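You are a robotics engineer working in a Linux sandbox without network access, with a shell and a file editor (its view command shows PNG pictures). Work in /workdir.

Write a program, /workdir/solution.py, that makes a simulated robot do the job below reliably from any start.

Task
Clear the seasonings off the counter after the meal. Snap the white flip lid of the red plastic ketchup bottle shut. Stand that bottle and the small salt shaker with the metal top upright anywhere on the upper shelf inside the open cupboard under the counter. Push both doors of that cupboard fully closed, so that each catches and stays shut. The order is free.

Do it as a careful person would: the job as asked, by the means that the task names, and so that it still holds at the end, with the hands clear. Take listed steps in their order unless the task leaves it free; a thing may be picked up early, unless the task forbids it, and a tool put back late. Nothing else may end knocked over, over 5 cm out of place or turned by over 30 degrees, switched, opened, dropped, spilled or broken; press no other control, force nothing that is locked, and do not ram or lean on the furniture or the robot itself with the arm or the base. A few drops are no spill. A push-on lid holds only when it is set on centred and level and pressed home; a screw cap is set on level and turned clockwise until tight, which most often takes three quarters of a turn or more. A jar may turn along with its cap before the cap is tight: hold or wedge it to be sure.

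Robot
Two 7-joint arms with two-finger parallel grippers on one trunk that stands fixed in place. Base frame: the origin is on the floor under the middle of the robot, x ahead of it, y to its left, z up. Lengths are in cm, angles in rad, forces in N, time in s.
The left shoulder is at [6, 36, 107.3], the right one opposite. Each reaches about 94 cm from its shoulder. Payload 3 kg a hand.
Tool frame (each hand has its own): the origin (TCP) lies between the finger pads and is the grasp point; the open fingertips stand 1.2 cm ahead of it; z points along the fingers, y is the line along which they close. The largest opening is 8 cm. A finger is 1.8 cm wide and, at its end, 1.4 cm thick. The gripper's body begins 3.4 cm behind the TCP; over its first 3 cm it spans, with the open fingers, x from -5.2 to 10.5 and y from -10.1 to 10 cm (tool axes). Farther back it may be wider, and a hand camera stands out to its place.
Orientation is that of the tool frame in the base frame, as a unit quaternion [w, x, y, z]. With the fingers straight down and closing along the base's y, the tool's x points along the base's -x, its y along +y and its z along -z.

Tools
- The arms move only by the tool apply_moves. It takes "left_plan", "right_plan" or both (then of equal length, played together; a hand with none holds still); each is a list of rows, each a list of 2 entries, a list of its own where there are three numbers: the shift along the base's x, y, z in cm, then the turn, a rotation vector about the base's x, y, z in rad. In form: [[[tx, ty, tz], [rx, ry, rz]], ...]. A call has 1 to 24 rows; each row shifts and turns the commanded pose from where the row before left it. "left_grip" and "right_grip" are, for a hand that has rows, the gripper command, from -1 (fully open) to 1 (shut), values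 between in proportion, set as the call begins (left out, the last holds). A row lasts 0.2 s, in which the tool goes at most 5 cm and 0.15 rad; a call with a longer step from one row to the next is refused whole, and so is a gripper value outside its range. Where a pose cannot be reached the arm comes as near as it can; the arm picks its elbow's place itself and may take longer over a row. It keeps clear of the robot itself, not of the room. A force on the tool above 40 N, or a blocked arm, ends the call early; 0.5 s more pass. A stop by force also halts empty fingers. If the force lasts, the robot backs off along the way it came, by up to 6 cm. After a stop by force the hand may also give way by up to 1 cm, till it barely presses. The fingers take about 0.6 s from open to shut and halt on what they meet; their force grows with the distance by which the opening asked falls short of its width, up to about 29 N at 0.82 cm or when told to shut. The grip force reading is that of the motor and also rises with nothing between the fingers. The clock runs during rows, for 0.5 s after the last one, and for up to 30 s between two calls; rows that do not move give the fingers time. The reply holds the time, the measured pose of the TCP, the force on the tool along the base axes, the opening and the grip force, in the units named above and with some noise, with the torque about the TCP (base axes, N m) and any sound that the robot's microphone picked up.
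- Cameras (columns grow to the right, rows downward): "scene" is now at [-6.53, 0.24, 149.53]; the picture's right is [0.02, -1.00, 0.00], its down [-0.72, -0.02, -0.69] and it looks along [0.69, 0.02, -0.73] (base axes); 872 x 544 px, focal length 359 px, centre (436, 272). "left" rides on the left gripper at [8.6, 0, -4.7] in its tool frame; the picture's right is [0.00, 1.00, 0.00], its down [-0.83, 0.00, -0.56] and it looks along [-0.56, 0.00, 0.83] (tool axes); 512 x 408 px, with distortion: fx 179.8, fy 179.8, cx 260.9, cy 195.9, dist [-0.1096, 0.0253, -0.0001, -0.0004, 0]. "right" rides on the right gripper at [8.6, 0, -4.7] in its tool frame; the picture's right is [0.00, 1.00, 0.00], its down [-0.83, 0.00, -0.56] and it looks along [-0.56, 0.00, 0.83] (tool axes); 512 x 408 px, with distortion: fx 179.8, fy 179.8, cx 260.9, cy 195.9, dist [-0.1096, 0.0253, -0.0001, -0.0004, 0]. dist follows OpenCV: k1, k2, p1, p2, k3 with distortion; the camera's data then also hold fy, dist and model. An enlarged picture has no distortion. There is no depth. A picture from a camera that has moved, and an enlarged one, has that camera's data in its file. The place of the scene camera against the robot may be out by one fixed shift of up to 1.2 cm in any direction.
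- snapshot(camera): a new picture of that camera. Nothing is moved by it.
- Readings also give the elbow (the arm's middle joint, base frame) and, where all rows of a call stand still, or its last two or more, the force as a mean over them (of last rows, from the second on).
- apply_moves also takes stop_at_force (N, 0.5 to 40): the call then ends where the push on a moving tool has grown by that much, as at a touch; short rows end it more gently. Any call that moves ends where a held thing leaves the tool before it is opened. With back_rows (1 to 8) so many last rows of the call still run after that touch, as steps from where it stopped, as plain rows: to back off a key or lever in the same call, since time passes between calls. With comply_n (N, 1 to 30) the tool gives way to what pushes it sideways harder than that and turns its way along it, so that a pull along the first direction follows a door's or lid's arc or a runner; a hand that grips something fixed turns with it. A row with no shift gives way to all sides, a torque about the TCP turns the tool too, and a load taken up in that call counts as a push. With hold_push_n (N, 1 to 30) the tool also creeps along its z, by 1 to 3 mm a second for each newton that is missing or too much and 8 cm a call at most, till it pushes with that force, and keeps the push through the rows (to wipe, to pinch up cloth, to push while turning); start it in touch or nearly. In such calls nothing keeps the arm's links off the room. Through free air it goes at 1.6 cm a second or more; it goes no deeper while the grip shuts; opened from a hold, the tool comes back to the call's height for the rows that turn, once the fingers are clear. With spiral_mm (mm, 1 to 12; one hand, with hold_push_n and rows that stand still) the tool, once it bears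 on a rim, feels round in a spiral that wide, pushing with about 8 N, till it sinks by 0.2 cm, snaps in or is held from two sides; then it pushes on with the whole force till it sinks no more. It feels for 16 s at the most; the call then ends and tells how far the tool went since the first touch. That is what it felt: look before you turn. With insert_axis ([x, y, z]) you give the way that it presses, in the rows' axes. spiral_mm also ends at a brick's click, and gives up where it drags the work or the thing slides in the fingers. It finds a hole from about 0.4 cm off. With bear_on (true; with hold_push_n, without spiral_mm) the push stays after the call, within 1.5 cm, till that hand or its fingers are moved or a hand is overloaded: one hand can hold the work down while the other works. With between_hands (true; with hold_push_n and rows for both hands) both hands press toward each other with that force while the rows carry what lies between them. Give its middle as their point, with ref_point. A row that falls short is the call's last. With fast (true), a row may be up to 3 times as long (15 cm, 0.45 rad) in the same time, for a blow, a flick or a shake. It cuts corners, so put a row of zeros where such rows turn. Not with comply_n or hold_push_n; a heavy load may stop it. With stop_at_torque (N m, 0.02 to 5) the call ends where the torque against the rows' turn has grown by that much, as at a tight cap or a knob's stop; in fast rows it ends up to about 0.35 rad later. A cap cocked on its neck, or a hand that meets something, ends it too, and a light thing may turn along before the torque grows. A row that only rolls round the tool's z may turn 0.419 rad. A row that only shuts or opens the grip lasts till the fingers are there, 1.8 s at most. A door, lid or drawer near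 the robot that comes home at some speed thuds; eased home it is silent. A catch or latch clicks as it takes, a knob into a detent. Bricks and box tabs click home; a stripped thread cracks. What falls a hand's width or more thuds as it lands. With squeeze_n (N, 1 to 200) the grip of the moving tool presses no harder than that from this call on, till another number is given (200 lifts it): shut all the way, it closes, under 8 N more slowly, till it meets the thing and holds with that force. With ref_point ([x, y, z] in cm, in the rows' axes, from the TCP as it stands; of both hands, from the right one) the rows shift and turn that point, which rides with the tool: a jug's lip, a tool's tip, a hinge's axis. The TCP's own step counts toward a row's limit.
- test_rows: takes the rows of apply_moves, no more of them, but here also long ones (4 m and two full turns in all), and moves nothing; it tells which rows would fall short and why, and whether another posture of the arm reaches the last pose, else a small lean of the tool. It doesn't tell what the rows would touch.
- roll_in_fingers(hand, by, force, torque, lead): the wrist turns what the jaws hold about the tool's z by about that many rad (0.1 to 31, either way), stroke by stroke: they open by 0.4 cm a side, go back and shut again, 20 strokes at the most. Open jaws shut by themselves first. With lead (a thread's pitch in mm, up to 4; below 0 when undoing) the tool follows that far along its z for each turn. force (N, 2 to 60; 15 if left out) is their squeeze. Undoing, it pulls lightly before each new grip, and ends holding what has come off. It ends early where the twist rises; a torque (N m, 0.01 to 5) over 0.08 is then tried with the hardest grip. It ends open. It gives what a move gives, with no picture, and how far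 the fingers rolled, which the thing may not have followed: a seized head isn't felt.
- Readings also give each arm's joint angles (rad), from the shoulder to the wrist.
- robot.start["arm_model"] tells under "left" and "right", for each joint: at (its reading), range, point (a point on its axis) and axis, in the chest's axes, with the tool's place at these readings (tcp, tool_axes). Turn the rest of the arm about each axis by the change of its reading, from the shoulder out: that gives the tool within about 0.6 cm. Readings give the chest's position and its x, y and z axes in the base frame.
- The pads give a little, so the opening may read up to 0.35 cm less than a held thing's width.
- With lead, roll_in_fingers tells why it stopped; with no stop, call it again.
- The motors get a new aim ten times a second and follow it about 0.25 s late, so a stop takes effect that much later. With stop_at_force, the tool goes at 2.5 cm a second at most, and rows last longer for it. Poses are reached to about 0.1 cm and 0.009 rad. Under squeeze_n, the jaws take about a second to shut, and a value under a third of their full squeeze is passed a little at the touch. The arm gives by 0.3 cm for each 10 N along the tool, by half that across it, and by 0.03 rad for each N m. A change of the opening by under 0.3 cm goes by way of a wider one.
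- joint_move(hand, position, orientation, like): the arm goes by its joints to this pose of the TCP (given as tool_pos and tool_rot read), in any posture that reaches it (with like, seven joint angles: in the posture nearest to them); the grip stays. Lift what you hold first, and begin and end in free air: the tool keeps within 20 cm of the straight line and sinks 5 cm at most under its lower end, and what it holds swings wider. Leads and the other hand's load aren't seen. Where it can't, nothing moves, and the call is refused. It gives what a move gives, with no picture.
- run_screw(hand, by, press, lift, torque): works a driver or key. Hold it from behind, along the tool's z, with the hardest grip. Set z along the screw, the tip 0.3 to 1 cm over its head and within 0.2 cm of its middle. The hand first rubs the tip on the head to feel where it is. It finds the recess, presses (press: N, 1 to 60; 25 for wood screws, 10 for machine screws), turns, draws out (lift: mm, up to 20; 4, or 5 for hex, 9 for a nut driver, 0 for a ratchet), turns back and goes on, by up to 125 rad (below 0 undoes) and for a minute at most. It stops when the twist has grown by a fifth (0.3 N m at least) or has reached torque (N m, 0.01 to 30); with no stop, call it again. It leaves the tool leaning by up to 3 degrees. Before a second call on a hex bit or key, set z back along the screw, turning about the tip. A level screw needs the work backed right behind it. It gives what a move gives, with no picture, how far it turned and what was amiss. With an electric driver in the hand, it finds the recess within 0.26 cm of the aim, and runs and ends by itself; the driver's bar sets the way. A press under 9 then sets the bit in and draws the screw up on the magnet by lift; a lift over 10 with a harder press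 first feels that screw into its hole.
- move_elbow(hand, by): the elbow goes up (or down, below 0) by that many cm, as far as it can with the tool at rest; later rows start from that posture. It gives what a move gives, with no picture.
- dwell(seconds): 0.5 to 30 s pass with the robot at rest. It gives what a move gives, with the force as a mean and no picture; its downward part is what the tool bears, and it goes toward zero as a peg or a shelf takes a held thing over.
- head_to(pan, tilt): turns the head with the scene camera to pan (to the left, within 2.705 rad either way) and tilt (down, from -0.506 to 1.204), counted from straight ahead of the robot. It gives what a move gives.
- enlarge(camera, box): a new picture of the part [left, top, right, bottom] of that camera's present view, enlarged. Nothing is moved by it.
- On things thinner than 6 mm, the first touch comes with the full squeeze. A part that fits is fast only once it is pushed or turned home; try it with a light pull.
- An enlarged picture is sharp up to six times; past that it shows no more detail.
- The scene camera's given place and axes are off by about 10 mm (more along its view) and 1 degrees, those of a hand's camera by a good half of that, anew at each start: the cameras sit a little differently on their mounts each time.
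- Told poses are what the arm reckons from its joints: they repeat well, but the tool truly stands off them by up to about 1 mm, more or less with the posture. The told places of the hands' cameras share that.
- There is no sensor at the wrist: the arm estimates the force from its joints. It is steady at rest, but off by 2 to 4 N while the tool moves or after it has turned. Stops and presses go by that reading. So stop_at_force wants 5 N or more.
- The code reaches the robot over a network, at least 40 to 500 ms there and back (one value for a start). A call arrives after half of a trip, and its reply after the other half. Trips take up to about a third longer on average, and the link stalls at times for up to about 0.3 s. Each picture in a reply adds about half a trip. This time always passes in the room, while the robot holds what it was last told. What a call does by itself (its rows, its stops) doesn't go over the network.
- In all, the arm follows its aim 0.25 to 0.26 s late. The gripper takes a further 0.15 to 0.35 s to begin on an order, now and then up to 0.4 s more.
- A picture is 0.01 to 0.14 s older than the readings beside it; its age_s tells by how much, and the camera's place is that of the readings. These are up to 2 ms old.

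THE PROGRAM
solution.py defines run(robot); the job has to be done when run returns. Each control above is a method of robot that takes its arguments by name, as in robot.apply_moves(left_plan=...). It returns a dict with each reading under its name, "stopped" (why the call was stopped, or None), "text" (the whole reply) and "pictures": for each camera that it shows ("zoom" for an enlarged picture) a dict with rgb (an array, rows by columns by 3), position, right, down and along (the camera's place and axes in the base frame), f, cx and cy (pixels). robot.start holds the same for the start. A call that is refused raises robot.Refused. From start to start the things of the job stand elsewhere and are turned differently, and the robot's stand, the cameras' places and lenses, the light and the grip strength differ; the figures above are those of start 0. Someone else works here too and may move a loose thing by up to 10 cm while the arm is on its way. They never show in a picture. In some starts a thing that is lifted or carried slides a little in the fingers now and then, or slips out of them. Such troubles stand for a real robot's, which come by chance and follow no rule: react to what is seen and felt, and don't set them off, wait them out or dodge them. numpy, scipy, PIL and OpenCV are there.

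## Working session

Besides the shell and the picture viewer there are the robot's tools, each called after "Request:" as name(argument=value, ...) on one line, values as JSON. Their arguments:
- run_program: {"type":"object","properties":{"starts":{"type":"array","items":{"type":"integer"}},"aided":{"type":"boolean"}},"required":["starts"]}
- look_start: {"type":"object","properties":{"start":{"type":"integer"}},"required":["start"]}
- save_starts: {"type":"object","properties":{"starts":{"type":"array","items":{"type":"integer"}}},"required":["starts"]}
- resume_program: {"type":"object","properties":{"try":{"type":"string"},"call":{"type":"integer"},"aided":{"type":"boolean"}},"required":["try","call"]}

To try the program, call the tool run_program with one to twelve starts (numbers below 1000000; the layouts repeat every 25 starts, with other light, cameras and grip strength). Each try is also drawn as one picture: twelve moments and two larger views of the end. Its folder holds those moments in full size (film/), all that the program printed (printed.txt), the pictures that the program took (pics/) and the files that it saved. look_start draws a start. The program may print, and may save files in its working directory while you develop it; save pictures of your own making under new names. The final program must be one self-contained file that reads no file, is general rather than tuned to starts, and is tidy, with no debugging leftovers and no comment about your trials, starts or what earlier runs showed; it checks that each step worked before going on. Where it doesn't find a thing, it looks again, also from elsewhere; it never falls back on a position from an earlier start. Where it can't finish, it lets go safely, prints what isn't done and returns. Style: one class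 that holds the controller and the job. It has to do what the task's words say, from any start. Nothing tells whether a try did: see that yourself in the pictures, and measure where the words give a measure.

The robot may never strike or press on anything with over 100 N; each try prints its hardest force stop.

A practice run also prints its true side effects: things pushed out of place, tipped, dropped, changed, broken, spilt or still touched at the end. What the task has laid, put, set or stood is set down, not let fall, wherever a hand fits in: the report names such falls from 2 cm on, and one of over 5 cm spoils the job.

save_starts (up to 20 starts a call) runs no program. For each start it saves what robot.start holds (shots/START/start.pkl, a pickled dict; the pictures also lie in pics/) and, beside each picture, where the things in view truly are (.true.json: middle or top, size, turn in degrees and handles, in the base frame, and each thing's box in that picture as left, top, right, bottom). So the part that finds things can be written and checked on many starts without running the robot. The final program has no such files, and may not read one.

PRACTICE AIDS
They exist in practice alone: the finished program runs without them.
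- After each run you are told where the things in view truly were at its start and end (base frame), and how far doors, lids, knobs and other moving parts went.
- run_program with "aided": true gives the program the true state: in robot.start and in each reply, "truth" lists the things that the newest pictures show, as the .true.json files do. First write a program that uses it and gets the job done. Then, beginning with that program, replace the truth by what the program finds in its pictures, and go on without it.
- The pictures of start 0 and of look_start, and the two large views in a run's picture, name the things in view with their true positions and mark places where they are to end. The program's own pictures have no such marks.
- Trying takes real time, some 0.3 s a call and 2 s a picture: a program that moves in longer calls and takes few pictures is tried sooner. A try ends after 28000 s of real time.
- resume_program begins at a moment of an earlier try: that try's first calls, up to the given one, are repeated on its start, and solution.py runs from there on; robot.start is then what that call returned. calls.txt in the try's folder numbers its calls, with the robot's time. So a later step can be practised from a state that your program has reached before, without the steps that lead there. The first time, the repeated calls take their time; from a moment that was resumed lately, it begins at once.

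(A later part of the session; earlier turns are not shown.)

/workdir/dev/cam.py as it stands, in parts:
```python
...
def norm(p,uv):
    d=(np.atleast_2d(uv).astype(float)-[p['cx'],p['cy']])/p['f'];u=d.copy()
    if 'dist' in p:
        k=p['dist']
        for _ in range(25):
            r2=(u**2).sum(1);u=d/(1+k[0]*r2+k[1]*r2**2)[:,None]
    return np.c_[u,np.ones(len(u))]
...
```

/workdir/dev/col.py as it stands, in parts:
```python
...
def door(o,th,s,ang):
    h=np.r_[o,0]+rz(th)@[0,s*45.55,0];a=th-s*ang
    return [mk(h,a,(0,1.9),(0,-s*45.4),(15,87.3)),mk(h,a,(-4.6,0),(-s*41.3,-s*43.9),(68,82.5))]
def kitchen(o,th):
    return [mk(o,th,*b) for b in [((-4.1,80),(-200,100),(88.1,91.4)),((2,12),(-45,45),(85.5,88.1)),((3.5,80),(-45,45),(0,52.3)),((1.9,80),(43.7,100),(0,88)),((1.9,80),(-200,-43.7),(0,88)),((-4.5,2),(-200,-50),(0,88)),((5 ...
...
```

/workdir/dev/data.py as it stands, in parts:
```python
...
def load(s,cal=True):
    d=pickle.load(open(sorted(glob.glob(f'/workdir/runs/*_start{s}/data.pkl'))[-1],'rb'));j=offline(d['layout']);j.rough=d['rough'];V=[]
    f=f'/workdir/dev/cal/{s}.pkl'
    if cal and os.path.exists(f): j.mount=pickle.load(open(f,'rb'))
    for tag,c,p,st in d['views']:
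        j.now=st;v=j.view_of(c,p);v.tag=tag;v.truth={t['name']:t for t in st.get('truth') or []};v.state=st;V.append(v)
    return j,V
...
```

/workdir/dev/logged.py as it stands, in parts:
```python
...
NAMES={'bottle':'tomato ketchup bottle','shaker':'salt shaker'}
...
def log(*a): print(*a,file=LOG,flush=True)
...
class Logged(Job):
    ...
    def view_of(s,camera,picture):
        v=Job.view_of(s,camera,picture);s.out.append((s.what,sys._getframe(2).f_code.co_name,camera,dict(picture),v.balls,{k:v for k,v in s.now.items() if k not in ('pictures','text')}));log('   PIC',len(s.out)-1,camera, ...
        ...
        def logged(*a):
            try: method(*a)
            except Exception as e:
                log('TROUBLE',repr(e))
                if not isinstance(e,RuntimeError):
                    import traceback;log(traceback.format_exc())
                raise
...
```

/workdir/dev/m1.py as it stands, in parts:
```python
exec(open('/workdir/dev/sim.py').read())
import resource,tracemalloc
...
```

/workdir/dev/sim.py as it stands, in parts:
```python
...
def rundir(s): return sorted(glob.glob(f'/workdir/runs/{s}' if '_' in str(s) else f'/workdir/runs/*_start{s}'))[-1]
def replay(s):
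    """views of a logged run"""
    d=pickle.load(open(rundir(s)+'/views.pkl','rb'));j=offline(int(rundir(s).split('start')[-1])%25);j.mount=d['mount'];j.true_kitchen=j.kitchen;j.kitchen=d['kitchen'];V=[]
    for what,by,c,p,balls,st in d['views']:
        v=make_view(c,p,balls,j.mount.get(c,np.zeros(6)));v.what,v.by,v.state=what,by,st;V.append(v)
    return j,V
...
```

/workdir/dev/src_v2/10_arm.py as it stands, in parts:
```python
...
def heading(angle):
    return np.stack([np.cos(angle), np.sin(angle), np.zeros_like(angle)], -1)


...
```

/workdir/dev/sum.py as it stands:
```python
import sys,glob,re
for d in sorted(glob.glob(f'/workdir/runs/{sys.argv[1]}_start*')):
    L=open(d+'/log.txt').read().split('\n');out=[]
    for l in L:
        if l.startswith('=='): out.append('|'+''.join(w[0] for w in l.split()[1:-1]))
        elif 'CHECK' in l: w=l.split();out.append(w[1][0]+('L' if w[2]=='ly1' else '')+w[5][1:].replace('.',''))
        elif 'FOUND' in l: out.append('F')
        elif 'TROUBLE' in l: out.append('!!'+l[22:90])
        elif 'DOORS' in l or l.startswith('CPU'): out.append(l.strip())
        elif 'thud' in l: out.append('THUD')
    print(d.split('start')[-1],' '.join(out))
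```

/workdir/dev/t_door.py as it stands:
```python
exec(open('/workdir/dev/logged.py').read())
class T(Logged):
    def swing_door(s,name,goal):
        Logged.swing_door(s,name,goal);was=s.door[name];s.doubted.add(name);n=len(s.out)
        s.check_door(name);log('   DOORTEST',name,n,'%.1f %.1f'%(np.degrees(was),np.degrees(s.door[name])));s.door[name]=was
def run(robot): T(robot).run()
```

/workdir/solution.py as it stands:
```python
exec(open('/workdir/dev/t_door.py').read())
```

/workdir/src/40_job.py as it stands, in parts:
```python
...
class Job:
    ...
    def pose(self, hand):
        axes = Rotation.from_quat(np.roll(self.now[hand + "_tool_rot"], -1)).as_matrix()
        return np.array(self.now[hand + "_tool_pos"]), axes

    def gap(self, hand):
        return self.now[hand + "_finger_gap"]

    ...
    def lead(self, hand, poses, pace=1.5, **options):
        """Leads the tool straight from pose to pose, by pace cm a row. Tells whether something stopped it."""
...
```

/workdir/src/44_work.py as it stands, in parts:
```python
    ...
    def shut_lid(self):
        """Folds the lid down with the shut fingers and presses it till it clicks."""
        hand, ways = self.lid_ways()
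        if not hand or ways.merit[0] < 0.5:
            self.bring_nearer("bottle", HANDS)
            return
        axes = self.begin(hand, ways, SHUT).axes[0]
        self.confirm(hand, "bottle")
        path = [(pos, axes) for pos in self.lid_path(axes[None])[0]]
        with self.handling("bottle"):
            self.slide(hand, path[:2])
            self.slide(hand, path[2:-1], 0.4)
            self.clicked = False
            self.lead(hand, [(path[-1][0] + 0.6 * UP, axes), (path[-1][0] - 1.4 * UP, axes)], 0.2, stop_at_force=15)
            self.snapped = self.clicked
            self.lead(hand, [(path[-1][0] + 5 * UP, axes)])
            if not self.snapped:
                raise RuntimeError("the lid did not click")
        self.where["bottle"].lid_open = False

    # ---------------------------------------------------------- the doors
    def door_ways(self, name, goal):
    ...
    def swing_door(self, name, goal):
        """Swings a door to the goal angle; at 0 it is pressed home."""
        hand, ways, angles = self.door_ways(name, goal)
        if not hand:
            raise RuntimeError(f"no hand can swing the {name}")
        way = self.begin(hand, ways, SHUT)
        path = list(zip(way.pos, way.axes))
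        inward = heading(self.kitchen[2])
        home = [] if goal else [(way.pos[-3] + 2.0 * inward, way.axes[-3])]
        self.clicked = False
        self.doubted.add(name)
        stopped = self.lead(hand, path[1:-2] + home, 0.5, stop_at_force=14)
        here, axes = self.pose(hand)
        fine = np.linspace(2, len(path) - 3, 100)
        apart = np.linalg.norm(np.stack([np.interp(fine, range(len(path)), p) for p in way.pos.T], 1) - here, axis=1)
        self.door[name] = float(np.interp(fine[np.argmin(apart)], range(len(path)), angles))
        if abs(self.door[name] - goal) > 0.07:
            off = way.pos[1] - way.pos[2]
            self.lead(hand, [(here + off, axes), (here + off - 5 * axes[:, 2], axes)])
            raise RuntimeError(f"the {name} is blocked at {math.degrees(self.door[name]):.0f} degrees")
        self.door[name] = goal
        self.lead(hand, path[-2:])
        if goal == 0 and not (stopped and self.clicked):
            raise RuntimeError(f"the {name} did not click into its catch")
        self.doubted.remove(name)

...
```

```bash
cd /workdir && python3 - <<'E'
def sub(f,a,b):
    s=open(f).read();assert s.count(a)==1,(f,a,s.count(a));open(f,'w').write(s.replace(a,b))
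sub('src/44_work.py','''        inward = heading(self.kitchen[2])
        home = [] if goal else [(way.pos[-3] + 2.0 * inward, way.axes[-3])]
        self.clicked = False
        self.doubted.add(name)
        stopped = self.lead(hand, path[1:-2] + home, 0.5, stop_at_force=14)
''','''        self.clicked = False
        self.doubted.add(name)
        if goal:
            stopped = self.lead(hand, path[1:-2], 0.5, stop_at_force=14)
        else:
            near, home = ((way.pos[-3] + depth * heading(self.kitchen[2]), way.axes[-3]) for depth in (-1.2, 2.0))
            stopped = (self.lead(hand, path[1:-3] + [near], 0.5, stop_at_force=14)
                       or self.lead(hand, [home], 0.2, stop_at_force=12))
''')
E
cat > dev/t_hold.py <<'E'
exec(open('/workdir/dev/logged.py').read())
class T(Logged):
    def check_hold(s,hand):
        r=s.robot.snapshot(camera=hand);s.now['truth']=r['truth'];s.view_of(hand,r['pictures'][hand])
        L=s.load[hand];t=[t for t in r['truth'] if t['name']==NAMES[L.name]]
        if t: log('   SEAT',L.name,'style',L.style,'dist %.2f'%np.linalg.norm(np.array(t[0]['centre'])-s.pose(hand)[0]),t[0]['tilt'],s.now[hand+'_force'],s.now[hand+'_moment'],s.now[hand+'_finger_force'])
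        Logged.check_hold(s,hand)
    def take_hold(s,hand,name):
        Logged.take_hold(s,hand,name);r=s.robot.snapshot(camera=hand);s.now['truth']=r['truth'];s.view_of(hand,r['pictures'][hand])
    def shut_door(s,name): s.door[name]=0
def run(robot): T(robot).run()
E
echo "exec(open('/workdir/dev/t_hold.py').read())" > solution.py
```

```text
(no output)
```

Request:
run_program(starts=[209,211,212,116,214,217,218,219], aided=true)

```text
start 209: the program ran to its end; ended at 201 s after 112 calls; force stops 0; side effects: none; picture: runs/022_start209/film.png
truly, at the start (base frame, cm): tomato ketchup bottle flip lid middle [71.1, 58.7, 113.0], turned to 100.0 degrees (shut 0.0, open 150.0); tomato ketchup bottle middle [70.8, 61.4, 101.2], turned -173.0 degrees; top cupboard shelf top [73.8, 83.2, 52.3], turned -45.0 degrees; salt shaker middle [61.2, 77.4, 95.8], turned -157.0 degrees; left cupboard door middle [31.0, 74.2, 51.3], turned to 20.0 degrees (shut 0.0, open 108.0); right cupboard door middle [68.2, 14.5, 51.3], turned to 90.0 degrees (shut 0.0, open 108.0)
truly, at the end (base frame, cm): tomato ketchup bottle flip lid middle [76.8, 51.6, 72.3], turned to -0.0 degrees (shut 0.0, open 150.0); tomato ketchup bottle middle [76.8, 51.5, 62.0], turned -180.0 degrees; top cupboard shelf top [73.8, 83.2, 52.3], turned -45.0 degrees; salt shaker middle [66.6, 59.3, 56.7], turned -136.0 degrees; left cupboard door middle [31.0, 74.2, 51.3], turned to 20.0 degrees (shut 0.0, open 108.0); right cupboard door middle [68.2, 14.5, 51.3], turned to 90.0 degrees (shut 0.0, open 108.0); tumbler middle [91.4, 48.6, 56.9], turned -45.0 degrees; raw chicken nugget middle [100.4, 55.2, 93.3], turned -44.0 degrees; cereal bowl middle [61.0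, 79.0, 55.7], turned -45.0 degrees; raw chicken nugget middle [101.0, 60.6, 93.3], turned 139.0 degrees; raw chicken nugget middle [105.9, 55.7, 93.3], turned -48.0 degrees; dinner plate middle [105.0, 59.8, 92.6], turned -45.0 degrees; skimmer middle [95.5, 76.4, 92.3], turned 46.0 degrees; raw chicken nugget middle [104.4, 64.0, 93.3], turned -42.0 degrees
truly, parts that move: tomato ketchup bottle flip lid turns from 0 (shut) to 150 (open) degrees: 100 at the start, -0 to 100 on the way, -0 at the end; left cupboard door turns from 0 (shut) to 108 (open) degrees: 20 at the start, 20 to 20 on the way, 20 at the end; right cupboard door turns from 0 (shut) to 108 (open) degrees: 90 at the start, 90 to 90 on the way, 90 at the end; kitchen scale tare button slides from 0 (shut) to 2 (open) mm: -0 at the start, -0 to -0 on the way, -0 at the end
Trouble while trying to clear the left hand: no route for the left arm
The job is done.

start 211: the program ran to its end; ended at 241 s after 136 calls; force stops 0; side effects: ketchup tipped; picture: runs/022_start211/film.png
truly, at the start (base frame, cm): tomato ketchup bottle flip lid middle [81.0, 36.9, 113.0], turned to 100.0 degrees (shut 0.0, open 150.0); tomato ketchup bottle middle [81.1, 39.7, 101.2], turned 178.0 degrees; salt shaker middle [60.7, 26.1, 95.8], turned 72.0 degrees; left cupboard door middle [45.1, 24.7, 51.3], turned to 20.0 degrees (shut 0.0, open 108.0); right cupboard door middle [82.4, -35.0, 51.3], turned to 90.0 degrees (shut 0.0, open 108.0); tea towel middle [38.1, 53.6, 91.7], its own corners [[41.2, 37.2, 91.5], [41.7, 37.5, 91.7], [40.9, 38.2, 91.8], [40.6, 38.2, 91.9]], 26% lying open
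truly, at the end (base frame, cm): tomato ketchup bottle flip lid middle [69.1, 2.9, 54.7], turned to 0.0 degrees (shut 0.0, open 150.0); tomato ketchup bottle middle [77.3, 9.0, 54.8], turned 127.0 degrees; salt shaker middle [73.0, 16.7, 56.7], turned 43.0 degrees; left cupboard door middle [31.7, 22.3, 51.3], turned to 54.6 degrees (shut 0.0, open 108.0); right cupboard door middle [82.4, -35.0, 51.3], turned to 90.0 degrees (shut 0.0, open 108.0)
truly, parts that move: tomato ketchup bottle flip lid turns from 0 (shut) to 150 (open) degrees: 100 at the start, -0 to 100 on the way, 0 at the end; left cupboard door turns from 0 (shut) to 108 (open) degrees: 20 at the start, 20 to 54.6 on the way, 54.6 at the end; right cupboard door turns from 0 (shut) to 108 (open) degrees: 90 at the start, 90 to 90 on the way, 90 at the end; kitchen scale tare button slides from 0 (shut) to 2 (open) mm: -0 at the start, -0 to -0 on the way, -0 at the end; dial turns from 0 (shut) to 355 (open) degrees: 0 at the start, 0 to 0 on the way, 0 at the end
Trouble while trying to put the bottle on the shelf: the bottle is not seen where it should be
Trouble while trying to stand the bottle up: no hand can stand the bottle up
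Trouble while trying to stand the bottle up: no hand can stand the bottle up
Trouble while trying to stand the bottle up: no hand can stand the bottle up
Trouble while trying to stand the bottle up: no hand can stand the bottle up
Trouble while trying to stand the bottle up: no hand can stand the bottle up
Not done: stand the bottle up

start 212: the program ran to its end; ended at 220 s after 142 calls; force stops 1, the hardest at 43 N; side effects: cupboard door1 is still touched; picture: runs/022_start212/film.png
truly, at the start (base frame, cm): tomato ketchup bottle flip lid middle [92.1, 24.6, 113.0], turned to 100.0 degrees (shut 0.0, open 150.0); tomato ketchup bottle middle [92.1, 21.9, 101.2], turned 0.0 degrees; salt shaker middle [79.4, 27.5, 95.8], turned -104.0 degrees; left cupboard door middle [59.4, 55.5, 51.3], turned to 20.0 degrees (shut 0.0, open 108.0); right cupboard door middle [43.5, -13.0, 51.3], turned to 90.0 degrees (shut 0.0, open 108.0)
truly, at the end (base frame, cm): tomato ketchup bottle flip lid middle [76.7, 15.7, 72.3], turned to -0.0 degrees (shut 0.0, open 150.0); tomato ketchup bottle middle [76.7, 15.7, 62.0], turned 73.0 degrees; top cupboard shelf top [96.0, 31.7, 52.3], turned -90.0 degrees; salt shaker middle [77.5, 25.9, 56.7], turned -66.0 degrees; left cupboard door middle [44.4, 83.4, 51.3], turned to 108.0 degrees (shut 0.0, open 108.0); right cupboard door middle [43.5, -13.0, 51.3], turned to 90.0 degrees (shut 0.0, open 108.0); tea towel middle [74.9, 81.0, 91.7], its own corners [[65.4, 67.2, 91.5], [66.0, 67.1, 91.7], [66.0, 68.1, 91.8], [65.7, 68.2, 91.9]], 26% lying open
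truly, parts that move: tomato ketchup bottle flip lid turns from 0 (shut) to 150 (open) degrees: 100 at the start, -0 to 100 on the way, -0 at the end; left cupboard door turns from 0 (shut) to 108 (open) degrees: 20 at the start, 20 to 108 on the way, 108 at the end; right cupboard door turns from 0 (shut) to 108 (open) degrees: 90 at the start, 90 to 90 on the way, 90 at the end; kitchen scale tare button slides from 0 (shut) to 2 (open) mm: -0 at the start, -0 to -0 on the way, -0 at the end; dial turns from 0 (shut) to 355 (open) degrees: 0 at the start, 0 to 0 on the way, 0 at the end; top drawer slides from 0 (shut) to 475 (open) mm: 0 at the start, 0 to 0 on the way, 0 at the end
Trouble while trying to put the bottle and the shaker on the shelf: the shaker is not seen where it should be
Trouble while trying to clear the left hand: the left arm was stopped (stopped (left hand): the force on the tool passed its limit at 43 N (the readings are from after the stop); the commanded pose is now the measured one)
The job is done.

start 116: the program ran to its end; ended at 242 s after 121 calls; force stops 0; side effects: ketchup tipped; ketchup on the floor; ketchup was dropped, not set down; tomato ketchup bottle was let fall 76 cm into its place; picture: runs/022_start116/film.png
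truly, at the start (base frame, cm): tomato ketchup bottle flip lid middle [42.3, 85.4, 113.0], turned to 100.0 degrees (shut 0.0, open 150.0); tomato ketchup bottle middle [45.0, 85.7, 101.2], turned 96.0 degrees; top cupboard shelf top [33.3, 101.0, 52.3], turned 0.0 degrees; salt shaker middle [33.1, 92.8, 95.8], turned -25.0 degrees; left cupboard door middle [9.5, 64.3, 51.3], turned to 20.0 degrees (shut 0.0, open 108.0); right cupboard door middle [78.0, 48.5, 51.3], turned to 90.0 degrees (shut 0.0, open 108.0)
truly, at the end (base frame, cm): tomato ketchup bottle flip lid middle [32.4, 53.6, 4.0], turned to 0.0 degrees (shut 0.0, open 150.0); tomato ketchup bottle middle [41.8, 57.8, 4.0], turned 112.0 degrees; top cupboard shelf top [33.3, 101.0, 52.3], turned 0.0 degrees; salt shaker middle [45.9, 79.0, 56.7], turned 138.0 degrees; left cupboard door middle [9.5, 64.3, 51.3], turned to 20.0 degrees (shut 0.0, open 108.0); right cupboard door middle [78.0, 48.5, 51.3], turned to 90.0 degrees (shut 0.0, open 108.0)
truly, parts that move: tomato ketchup bottle flip lid turns from 0 (shut) to 150 (open) degrees: 100 at the start, -0 to 100 on the way, 0 at the end; left cupboard door turns from 0 (shut) to 108 (open) degrees: 20 at the start, 20 to 20 on the way, 20 at the end; right cupboard door turns from 0 (shut) to 108 (open) degrees: 90 at the start, 90 to 90 on the way, 90 at the end; kitchen scale tare button slides from 0 (shut) to 2 (open) mm: -0 at the start, -0 to -0 on the way, -0 at the end; dial turns from 0 (shut) to 355 (open) degrees: 0 at the start, 0 to 0 on the way, 0 at the end
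Trouble while trying to put the bottle on the shelf: the left arm was stopped (stopped (left hand): the held thing left the tool; the commanded pose is now the measured one)
Not done: find the bottle

start 214: the program ran to its end; ended at 241 s after 129 calls; force stops 0; side effects: none; picture: runs/022_start214/film.png
truly, at the start (base frame, cm): tomato ketchup bottle flip lid middle [74.9, 37.9, 113.0], turned to 100.0 degrees (shut 0.0, open 150.0); tomato ketchup bottle middle [77.6, 37.6, 101.2], turned 85.0 degrees; salt shaker middle [86.1, -1.7, 95.8], turned -29.0 degrees; left cupboard door middle [38.0, 24.7, 51.3], turned to 20.0 degrees (shut 0.0, open 108.0); right cupboard door middle [75.3, -34.9, 51.3], turned to 90.0 degrees (shut 0.0, open 108.0); kitchen scale tare button middle [52.6, 56.2, 93.3], slid to -0.0 (shut 0.0, open 0.2)
truly, at the end (base frame, cm): tomato ketchup bottle flip lid middle [77.4, 10.2, 72.3], turned to -0.0 degrees (shut 0.0, open 150.0); tomato ketchup bottle middle [77.4, 10.2, 62.0], turned 89.0 degrees; salt shaker middle [65.6, 17.1, 56.7], turned 37.0 degrees; left cupboard door middle [24.6, 22.4, 51.3], turned to 54.8 degrees (shut 0.0, open 108.0); right cupboard door middle [75.3, -34.9, 51.3], turned to 90.0 degrees (shut 0.0, open 108.0)
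truly, parts that move: tomato ketchup bottle flip lid turns from 0 (shut) to 150 (open) degrees: 100 at the start, -0 to 100 on the way, -0 at the end; left cupboard door turns from 0 (shut) to 108 (open) degrees: 20 at the start, 20 to 54.8 on the way, 54.8 at the end; right cupboard door turns from 0 (shut) to 108 (open) degrees: 90 at the start, 90 to 90 on the way, 90 at the end; kitchen scale tare button slides from 0 (shut) to 2 (open) mm: -0 at the start, -0 to -0 on the way, -0 at the end; dial turns from 0 (shut) to 355 (open) degrees: 0 at the start, 0 to 0 on the way, 0 at the end
The job is done.

start 217: the program ran to its end; ended at 231 s after 117 calls; force stops 0; side effects: none; picture: runs/022_start217/film.png
truly, at the start (base frame, cm): tomato ketchup bottle flip lid middle [50.4, 49.8, 113.0], turned to 100.0 degrees (shut 0.0, open 150.0); tomato ketchup bottle middle [47.8, 50.6, 101.2], turned -108.0 degrees; salt shaker middle [78.5, 40.6, 95.8], turned -72.0 degrees; left cupboard door middle [38.0, 31.7, 51.3], turned to 20.0 degrees (shut 0.0, open 108.0); right cupboard door middle [75.3, -27.9, 51.3], turned to 90.0 degrees (shut 0.0, open 108.0)
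truly, at the end (base frame, cm): tomato ketchup bottle flip lid middle [74.6, 18.2, 72.3], turned to -0.0 degrees (shut 0.0, open 150.0); tomato ketchup bottle middle [74.6, 18.2, 62.0], turned -121.0 degrees; top cupboard shelf top [80.8, 40.8, 52.3], turned -45.0 degrees; salt shaker middle [66.1, 24.2, 56.7], turned -87.0 degrees; left cupboard door middle [24.6, 29.4, 51.3], turned to 54.8 degrees (shut 0.0, open 108.0); right cupboard door middle [75.3, -27.9, 51.3], turned to 90.0 degrees (shut 0.0, open 108.0)
truly, parts that move: tomato ketchup bottle flip lid turns from 0 (shut) to 150 (open) degrees: 100 at the start, -0 to 100 on the way, -0 at the end; left cupboard door turns from 0 (shut) to 108 (open) degrees: 20 at the start, 20 to 54.8 on the way, 54.8 at the end; right cupboard door turns from 0 (shut) to 108 (open) degrees: 90 at the start, 90 to 90 on the way, 90 at the end; kitchen scale tare button slides from 0 (shut) to 2 (open) mm: -0 at the start, -0 to -0 on the way, -0 at the end; dial turns from 0 (shut) to 355 (open) degrees: 0 at the start, 0 to 0 on the way, 0 at the end
The job is done.

start 218: the program ran to its end; ended at 215 s after 128 calls; force stops 1, the hardest at 40 N; side effects: none; picture: runs/022_start218/film.png
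truly, at the start (base frame, cm): tomato ketchup bottle flip lid middle [48.7, 62.3, 113.0], turned to 100.0 degrees (shut 0.0, open 150.0); tomato ketchup bottle middle [47.4, 59.9, 101.2], turned -29.0 degrees; salt shaker middle [68.6, 43.0, 95.8], turned -35.0 degrees; left cupboard door middle [23.9, 74.2, 51.3], turned to 20.0 degrees (shut 0.0, open 108.0); right cupboard door middle [61.2, 14.6, 51.3], turned to 90.0 degrees (shut 0.0, open 108.0)
truly, at the end (base frame, cm): tomato ketchup bottle flip lid middle [66.7, 54.6, 72.3], turned to -0.0 degrees (shut 0.0, open 150.0); tomato ketchup bottle middle [66.6, 54.6, 62.0], turned 95.0 degrees; top cupboard shelf top [66.6, 83.3, 52.3], turned -45.0 degrees; salt shaker middle [58.8, 61.2, 56.7], turned 3.0 degrees; left cupboard door middle [23.9, 74.2, 51.3], turned to 20.0 degrees (shut 0.0, open 108.0); right cupboard door middle [66.7, 10.2, 51.3], turned to 108.0 degrees (shut 0.0, open 108.0); tumbler middle [84.3, 48.6, 56.9], turned -45.0 degrees; raw chicken nugget middle [93.3, 55.2, 93.3], turned -44.0 degrees; raw chicken nugget middle [93.9, 60.6, 93.3], turned 139.0 degrees; raw chicken nugget middle [98.8, 55.8, 93.3], turned -48.0 degrees; dinner plate middle [97.9, 59.8, 92.6], turned -45.0 degrees; spring roll middle [106.6, 38.1, 93.8], turned -42.0 degrees; raw chicken nugget middle [97.3, 64.0, 93.3], turned -42.0 degrees; raw chicken nugget middle [102.2, 59.2, 93.2], turned 132.0 degrees; spring roll middle [109.9, 41.4, 93.7], turned 133.0 degrees
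truly, parts that move: tomato ketchup bottle flip lid turns from 0 (shut) to 150 (open) degrees: 100 at the start, -0 to 100 on the way, -0 at the end; left cupboard door turns from 0 (shut) to 108 (open) degrees: 20 at the start, 20 to 20 on the way, 20 at the end; right cupboard door turns from 0 (shut) to 108 (open) degrees: 90 at the start, 90 to 108 on the way, 108 at the end; kitchen scale tare button slides from 0 (shut) to 2 (open) mm: -0 at the start, -0 to -0 on the way, -0 at the end; top drawer slides from 0 (shut) to 475 (open) mm: 0 at the start, 0 to 0 on the way, 0 at the end
Trouble while trying to clear the left hand: the left arm was stopped (stopped (left hand): the force on the tool passed its limit at 40 N (the readings are from after the stop); the commanded pose is now the measured one)
The job is done.

start 219: the program ran to its end; ended at 294 s after 157 calls; force stops 0; side effects: none; picture: runs/022_start219/film.png
truly, at the start (base frame, cm): tomato ketchup bottle flip lid middle [60.4, 22.6, 113.0], turned to 100.0 degrees (shut 0.0, open 150.0); tomato ketchup bottle middle [63.0, 23.4, 101.2], turned 107.0 degrees; salt shaker middle [89.4, 8.2, 95.8], turned 130.0 degrees; left cupboard door middle [45.1, 10.5, 51.3], turned to 20.0 degrees (shut 0.0, open 108.0); right cupboard door middle [82.4, -49.1, 51.3], turned to 90.0 degrees (shut 0.0, open 108.0)
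truly, at the end (base frame, cm): tomato ketchup bottle middle [85.5, -6.2, 62.0], turned 76.0 degrees; salt shaker middle [76.1, -1.4, 56.7], turned 44.0 degrees; left cupboard door middle [31.8, 8.2, 51.3], turned to 54.5 degrees (shut 0.0, open 108.0); right cupboard door middle [82.4, -49.1, 51.3], turned to 90.0 degrees (shut 0.0, open 108.0)
truly, parts that move: tomato ketchup bottle flip lid turns from 0 (shut) to 150 (open) degrees: 100 at the start, -0 to 100 on the way, -0 at the end; left cupboard door turns from 0 (shut) to 108 (open) degrees: 20 at the start, 20 to 54.5 on the way, 54.5 at the end; right cupboard door turns from 0 (shut) to 108 (open) degrees: 90 at the start, 90 to 90 on the way, 90 at the end; kitchen scale tare button slides from 0 (shut) to 2 (open) mm: -0 at the start, -0 to -0 on the way, -0 at the end; dial turns from 0 (shut) to 355 (open) degrees: 0 at the start, 0 to 0 on the way, 0 at the end
The job is done.
```

```bash
cd /workdir && for s in 209 211 212 116 214 217 218 219; do echo "--- $s"; grep "SEAT" runs/022_start$s/log.txt | awk '{printf "%s%s:%s/%s ", substr($2,1,1),$4,$6,$7} END{print ""}'; done; python3 dev/sum.py 022
```

```text
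--- 209
s19:2.15/0 s19:2.21/0 s19:2.11/2 s19:2.16/1 s19:2.26/0 s19:2.19/3 s19:2.17/1 s19:2.42/1 s19:2.41/2 s19:2.41/2 b0:8.87/1 b0:8.88/0 b0:8.88/0 b0:8.91/0 b0:8.87/1 b0:8.90/4 b0:8.92/1 b0:8.91/1 b0:8.88/1 
--- 211
s25:2.26/0 s25:2.17/0 s25:2.24/0 s25:2.18/1 s25:2.25/0 s25:2.24/0 s25:2.18/0 b-1:8.81/1 b-1:11.25/15 b-1:11.22/14 b-1:11.29/15 b-1:11.39/14 b-1:11.32/14 b-1:11.34/15 b-1:11.34/15 
--- 212
s19:2.26/1 s19:4.77/22 s19:4.77/24 s19:4.76/24 s19:4.82/22 s19:4.77/21 s19:4.75/25 s19:4.81/25 s19:4.82/22 s19:4.84/22 s19:4.78/22 b0:8.85/0 b0:8.92/0 b0:8.97/2 b0:8.88/4 b0:8.94/4 b0:8.90/6 b0:8.92/5 b0:8.97/5 b0:8.92/5 b0:9.01/4 b0:9.02/2 b0:8.93/2 b0:8.97/2 b0:8.96/2 
--- 116
s21:2.08/1 s21:2.19/1 s21:2.18/6 s21:2.15/5 s21:2.21/9 s21:2.26/8 s21:2.76/1 s21:2.85/1 s21:2.84/1 s21:2.84/0 s21:2.80/0 s21:2.79/0 b-4:11.31/1 b-4:11.28/1 b-4:11.20/8 b-4:11.57/3 b-4:11.56/3 b-4:11.47/6 b-4:11.49/3 b-4:11.56/11 b-4:11.54/9 
--- 214
s21:2.18/1 s21:2.19/1 s21:2.25/1 s21:2.19/3 s21:2.28/4 s21:2.25/2 s21:2.18/1 s21:2.20/1 s21:2.20/1 b-4:8.79/1 b-4:8.75/1 b-4:8.90/1 b-4:8.91/0 b-4:8.87/4 b-4:8.88/3 b-4:8.86/3 
--- 217
s21:2.19/1 s21:2.13/0 s21:2.21/0 s21:2.13/3 s21:2.18/0 s21:2.11/1 s21:2.16/0 b0:8.80/0 b0:8.82/0 b0:8.83/0 b0:8.76/3 b0:8.79/6 b0:8.85/0 b0:8.87/0 b0:8.79/0 
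--- 218
s19:2.24/1 s19:2.23/1 s19:2.23/1 s19:2.22/3 s19:2.24/1 s19:2.19/3 s19:2.43/2 s19:2.37/1 s19:2.41/0 b0:8.78/0 b0:8.78/0 b0:8.78/1 b0:8.88/4 b0:8.85/1 b0:8.86/1 b0:8.86/3 b0:8.83/8 b0:8.82/1 b0:8.95/1 b0:8.84/1 
--- 219
b0:8.79/1 b0:8.85/1 b0:8.76/1 b0:8.78/3 b0:8.83/4 b0:8.72/1 b0:8.85/1 b0:8.78/1 s19:2.20/0 s19:2.15/0 s19:2.11/0 s19:2.19/0 s19:2.16/0 s30:2.24/1 s30:2.65/1 s30:2.60/1 s30:2.61/1 s30:2.65/2 s30:2.60/0 s30:2.65/0 s30:2.62/0 
116 |lotk b39 F s24 F |stls b15 |ptbatsots s12 s20 |ptbots b32 THUD !!the left arm was stopped (stopped (left hand): the held thing left t |strd |stld |ctlh |ctrh CPU 42
209 |lotk b37 F s18 F |stls b19 |ptbatsots s14 s15 |ptbots b35 b40 |strd |stld |ctlh !!no route for the left arm') |ctrh CPU 50
211 |lotk b34 F s19 F |stls b28 |ptbatsots s19 s11 |ptbots b27 b03 !!the bottle is not seen where it should be') |ftba bL36 F |stbu !!no hand can stand the bottle up') |stbu !!no hand can stand the bottle up') |stbu !!no hand can stand the bottle up') |stbu !!no hand can stand the bottle up') |stbu !!no hand can stand the bottle up') |strd |stld |ctlh |ctrh CPU 55
212 |lotk b33 F s23 F |stls b19 |ptbatsots s13 s007 !!the shaker is not seen where it should be') |ftsa s26 F |ptbots b42 b37 |strd |stld |ctlh !!the left arm was stopped (stopped (left hand): the force on the tool |ctrh CPU 49
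214 |lotk b32 F s18 F |stls b38 |ptbatsots s11 s12 |ptbots b31 b38 |strd |stld |ctlh |ctrh CPU 52
217 |lotk b36 F s20 F |stls b36 |ptbatsots s17 s15 |ptbots b38 b39 |strd |stld |ctlh |ctrh CPU 50
218 |lotk b47 F s24 F |stls b46 |ptbatsots s12 s15 |ptbots b34 b39 |strd |stld |ctlh !!the left arm was stopped (stopped (left hand): the force on the tool |ctrh CPU 48
219 |lotk b32 F s19 F |stls b34 |ptbatsots b38 b40 |ptsots s20 s15 |ptsots s14 s08 |strd |stld |ctlh |ctrh CPU 63
```

```bash
cd /workdir && for s in 116 211; do echo "--- $s"; n=$(grep -n "== put the bottle on the shelf" runs/022_start$s/log.txt | head -1 | cut -d: -f1); sed -n "$n,+85p" runs/022_start$s/log.txt | grep -v "PIC\|FIND" | sed -n '/CHECK/,$p' | sed 's/s\[.*//' | cut -c1-200 | head -42; done
```

```text
--- 116
   CHECK bottle ly0 z91 fit 0.32 ev 14 d [ 0.03 -0.23  0.  ]
 202.4 apply l p[44.87, 85.65, 109.95] gap 8.01 F[3.1, -2.1, 6.9]   | b[45.0, 85.7, 101.2] tilt 0 
 204.2 apply l p[44.97, 85.6, 110.03] gap 3.89 F[3.7, -2.1, 7.1]   | b[45.0, 85.7, 101.2] tilt 0 
 206.3 apply l p[44.86, 85.65, 112.51] gap 3.91 F[4.7, -3.6, 8.9]   | b[44.9, 85.6, 101.2] tilt 1 
   SEAT bottle style -4 dist 11.31 1 [4.7, -3.6, 8.9] [0.09, 1.08, 0.08] 21.0
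 211.5 apply l p[21.94, 63.25, 112.48] gap 3.89 F[2.1, -1.1, 2.5]   | b[21.8, 63.1, 101.2] tilt 1 
   SEAT bottle style -4 dist 11.28 1 [2.1, -1.1, 2.5] [0.49, 0.59, -0.35] 21.0
 214.3 joint l p[23.72, 56.84, 112.8] gap 3.89 F[-2.2, -1.4, 2.2]   | b[24.1, 58.3, 101.6] tilt 8 
   SEAT bottle style -4 dist 11.20 8 [-2.2, -1.4, 2.2] [0.47, 0.68, 0.01] 20.5
 216.6 joint l p[25.13, 51.26, 115.46] gap 3.89 F[-3.1, -1.1, 1.7]   | b[25.5, 51.6, 103.9] tilt 3 
   SEAT bottle style -4 dist 11.57 3 [-3.1, -1.1, 1.7] [0.25, 0.6, 0.18] 20.8
 219.1 joint l p[29.56, 44.66, 116.45] gap 3.89 F[-4.1, 0.8, 1.8]   | b[29.5, 45.1, 104.9] tilt 3 
   SEAT bottle style -4 dist 11.56 3 [-4.1, 0.8, 1.8] [0.25, 0.38, 0.15] 21.1
 221.4 joint l p[33.52, 35.59, 111.1] gap 3.88 F[-3.5, 0.5, 1.7]   | b[33.9, 36.7, 99.6] tilt 6 
   SEAT bottle style -4 dist 11.47 6 [-3.5, 0.5, 1.7] [0.2, 0.19, -0.05] 20.9
 224.7 joint l p[33.69, 26.88, 103.47] gap 3.88 F[-3.1, -0.3, -0.8]   | b[33.1, 27.2, 92.0] tilt 3 
   SEAT bottle style -4 dist 11.49 3 [-3.1, -0.3, -0.8] [0.07, 0.58, -0.19] 21.3
 227.9 joint l p[37.45, 40.95, 97.93] gap 3.88 F[-5.4, 1.4, -0.9]   | b[37.8, 43.2, 86.6] tilt 11 
   SEAT bottle style -4 dist 11.56 11 [-5.4, 1.4, -0.9] [-0.19, 0.68, -0.29] 21.2
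 230.4 joint l p[43.56, 52.51, 92.97] gap 3.88 F[-6.6, 1.0, -1.8]   | b[44.1, 54.4, 81.6] tilt 9 
   SEAT bottle style -4 dist 11.54 9 [-6.6, 1.0, -1.8] [-0.19, 0.77, -0.46] 21.4
 232.7 joint l p[49.18, 58.42, 88.85] gap 0.0 F[-5.7, 2.4, -0.4] thud stopped (left hand): the held thing left the tool; the commanded pose  | b[41.7, 57.8, 4.2] tilt 89 
TROUBLE RuntimeError('the left arm was stopped (stopped (left hand): the held thing left the tool; the commanded pose is now the measured one)')
== shut the right door 42
== shut the left door 42
== clear the left hand 42
 235.0 joint l p[56.16, 46.51, 100.93] gap 0.0 F[-5.8, 1.8, -0.5]   | b[41.8, 57.8, 4.0] tilt 90 
 237.2 joint l p[57.66, 33.31, 117.39] gap 0.0 F[-3.6, 0.5, -1.4]   | b[41.8, 57.8, 4.0] tilt 90 
 239.7 joint l p[50.22, 22.26, 137.63] gap 0.0 F[0.5, 1.3, 1.8]   | b[41.8, 57.8, 4.0] tilt 90 
 241.9 joint l p[31.84, 18.27, 157.77] gap 0.0 F[0.7, -1.5, 5.2]   | b[41.8, 57.8, 4.0] tilt 90 
== clear the right hand 42
CPU 42
--- 211
   CHECK bottle ly0 z91 fit 0.27 ev 22 d [ 0.04 -0.14  0.03]
 198.6 apply l p[81.42, 39.83, 110.05] gap 8.0 F[0.1, -0.7, -1.2]   | b[81.1, 39.7, 101.2] tilt 0 
 200.5 apply l p[81.4, 39.81, 110.06] gap 3.9 F[-0.3, -0.8, -1.3]   | b[81.3, 39.7, 101.2] tilt 1 
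 201.8 apply l p[81.22, 39.64, 112.51] gap 3.9 F[0.3, -0.6, -4.3]   | b[81.0, 39.5, 103.7] tilt 1 
   SEAT bottle style -1 dist 8.81 1 [0.3, -0.6, -4.3] [0.35, 0.08, 0.1] 42.0
 207.2 apply l p[72.92, -4.53, 112.42] gap 3.66 F[-0.6, 0.7, -5.3]   | b[73.6, -3.0, 101.3] tilt 15 
   SEAT bottle style -1 dist 11.25 15 [-0.6, 0.7, -5.3] [0.25, 0.07, -0.12] 40.9
 208.4 joint l p[66.82, -15.61, 111.43] gap 3.62 F[-0.3, 1.1, -3.3]   | b[67.9, -14.5, 100.3] tilt 14 
   SEAT bottle style -1 dist 11.22 14 [-0.3, 1.1, -3.3] [0.34, 0.12, -0.04] 39.2
 209.9 joint l p[71.21, -8.85, 92.17] gap 3.61 F[-1.0, -0.1, -3.3]   | b[72.3, -7.7, 81.0] tilt 14 
   SEAT bottle style -1 dist 11.29 15 [-1.0, -0.1, -3.3] [0.28, 0.17, -0.08] 39.0
 211.2 joint l p[72.98, 2.88, 75.99] gap 3.62 F[-0.5, -0.5, -3.5]   | b[74.0, 4.0, 64.8] tilt 14 
   SEAT bottle style -1 dist 11.39 14 [-0.5, -0.5, -3.5] [0.22, 0.01, 0.11] 38.8
 212.2 joint l p[73.19, 6.39, 74.43] gap 3.62 F[-0.5, -0.8, -4.0]   | b[74.1, 7.5, 63.2] tilt 14 
   SEAT bottle style -1 dist 11.32 14 [-0.5, -0.8, -4.0] [0.28, 0.13, 0.18] 38.9
 214.4 apply l p[81.84, 11.58, 73.43] gap 3.61 F[-1.2, -0.5, -0.7]   | b[82.8, 12.8, 62.2] tilt 15 
   SEAT bottle style -1 dist 11.34 15 [-1.2, -0.5, -0.7] [0.23, 0.09, 0.17] 38.9
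 215.7 apply l p[81.88, 11.57, 73.43] gap 3.61 F[0.0, 0.7, -0.2]  stopped in row 3 (left hand): the force on the tool changed by as much | b[82.9, 12.8, 62.2] tilt 15 
   SEAT bottle style -1 dist 11.34 15 [0.0, 0.7, -0.2] [0.06, 0.04, -0.06] 38.8
 217.2 apply l p[81.8, 11.61, 73.41] gap 4.51 F[0.1, 1.3, -0.2]   | b[82.6, 12.9, 62.2] tilt 15 
 218.4 apply l p[81.8, 11.6, 73.42] gap 8.0 F[0.1, 1.2, -0.2]   | b[82.6, 12.9, 62.2] tilt 15 
 220.2 apply l p[75.02, 7.51, 72.95] gap 8.0 F[2.4, 0.1, 0.0]   | b[77.3, 8.4, 55.4] tilt 95 
   CHECK bottle ly0 z52 fit 0.03 ev 3 d [-0.36  0.31 -0.01]
TROUBLE RuntimeError('the bottle is not seen where it should be')
== find the bottle again 51
 222.7 apply l p[67.29, 2.99, 76.84] gap 8.0 F[0.9, 0.9, -0.7]   | b[77.3, 9.0, 54.8] tilt 90 
 224.8 joint l p[63.1, -3.51, 82.66] gap 8.0 F[2.1, -0.8, -1.3]   | b[77.3, 9.0, 54.8] tilt 90 
 229.7 joint l p[58.61, -2.8, 73.3] gap 8.0 F[1.2, 0.1, -0.3]   | b[77.3, 9.0, 54.8] tilt 90 
 231.5 joint l p[55.77, 2.34, 69.69] gap 8.0 F[1.2, -1.2, -0.4]   | b[77.3, 9.0, 54.8] tilt 90 
 233.4 joint l p[53.18, 9.01, 73.14] gap 8.0 F[2.3, -1.4, -1.3]   | b[77.3, 9.0, 54.8] tilt 90 
   CHECK bottle ly1 z52 fit 0.36 ev 30 d [ 0.43 -0.27 -0.03]
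   FOUND bottle [77.19  8.64] yaw -143 52.3 lying True lid False vouched False
== stand the bottle up 55
TROUBLE RuntimeError('no hand can stand the bottle up')
== stand the bottle up 55
TROUBLE RuntimeError('no hand can stand the bottle up')
== stand the bottle up 55
TROUBLE RuntimeError('no hand can stand the bottle up')
== stand the bottle up 55
TROUBLE RuntimeError('no hand can stand the bottle up')
== stand the bottle up 55
TROUBLE RuntimeError('no hand can stand the bottle up')
```

```bash
cd /workdir && export OMP_NUM_THREADS=1 OPENBLAS_NUM_THREADS=1 && cat dev/mont2.py && cat > dev/h1.py <<'E'
exec(open('/workdir/dev/sim.py').read())
ims=[]
for s,picks in (('022_start211',[0,1,8,9,10,14]),('022_start212',[0,1,2,8,12,22]),('022_start116',[0,11,13,14,15,20])):
    d=pickle.load(open(rundir(s)+'/views.pkl','rb'))
    H=[v for v in d['views'] if v[5][v[2]+'_finger_gap']<6 and v[5][v[2]+'_finger_gap']>2] if 0 else [v for v in d['views'] if v[2] in HANDS and 2<v[5][v[2]+'_finger_gap']<6]
    print(s,len(H),[v[1] for v in H])
    ims.append(np.hstack([cv2.putText(cv2.resize(H[k][3]['rgb'][...,:3],None,fx=.62,fy=.62),f'{s[-3:]}:{k}',(4,16),0,.55,(0,255,0),2) for k in picks]))
cv2.imwrite('/workdir/dev/h1.png',np.vstack(ims)[...,::-1])
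E
python3 dev/h1.py
```

```text
import cv2,numpy as np,pickle,sys
def mont(ims,path,cols=3,names=None,scale=1):
    h=max(i.shape[0] for i in ims);w=max(i.shape[1] for i in ims);rows=-(-len(ims)//cols)
    M=np.zeros((rows*h,cols*w,3),np.uint8)
    for k,im in enumerate(ims):
        im=np.ascontiguousarray(im if im.ndim==3 else np.dstack([im]*3)).copy()
        if names: cv2.putText(im,str(names[k]),(5,20),0,.7,(255,255,0),2)
        M[k//cols*h:k//cols*h+im.shape[0],k%cols*w:k%cols*w+im.shape[1]]=im
    if scale!=1: M=cv2.resize(M,None,fx=scale,fy=scale,interpolation=cv2.INTER_AREA if scale<1 else cv2.INTER_CUBIC)
    cv2.imwrite(path,M[:,:,::-1])
if __name__=='__main__':
    d=dict(pickle.load(open(sys.argv[1],'rb')));n=sys.argv[3:]
    mont([d[k]['rgb'] for k in n],'/workdir/dev/o.png',int(sys.argv[2]),n)
022_start211 17 ['pick_up', 'pick_up', 'glide', 'follow', 'follow', 'follow', 'set_down', 'set_down', 'pick_up', 'pick_up', 'glide', 'follow', 'follow', 'follow', 'follow', 'set_down', 'set_down']
022_start212 27 ['pick_up', 'pick_up', 'glide', 'follow', 'follow', 'follow', 'follow', 'follow', 'follow', 'follow', 'set_down', 'set_down', 'pick_up', 'pick_up', 'glide', 'follow', 'follow', 'follow', 'follow', 'follow', 'follow', 'follow', 'follow', 'follow', 'follow', 'set_down', 'set_down']
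022_start116 23 ['pick_up', 'pick_up', 'glide', 'follow', 'follow', 'follow', 'follow', 'follow', 'follow', 'follow', 'follow', 'set_down', 'set_down', 'pick_up', 'pick_up', 'glide', 'follow', 'follow', 'follow', 'follow', 'follow', 'follow', 'follow']
```

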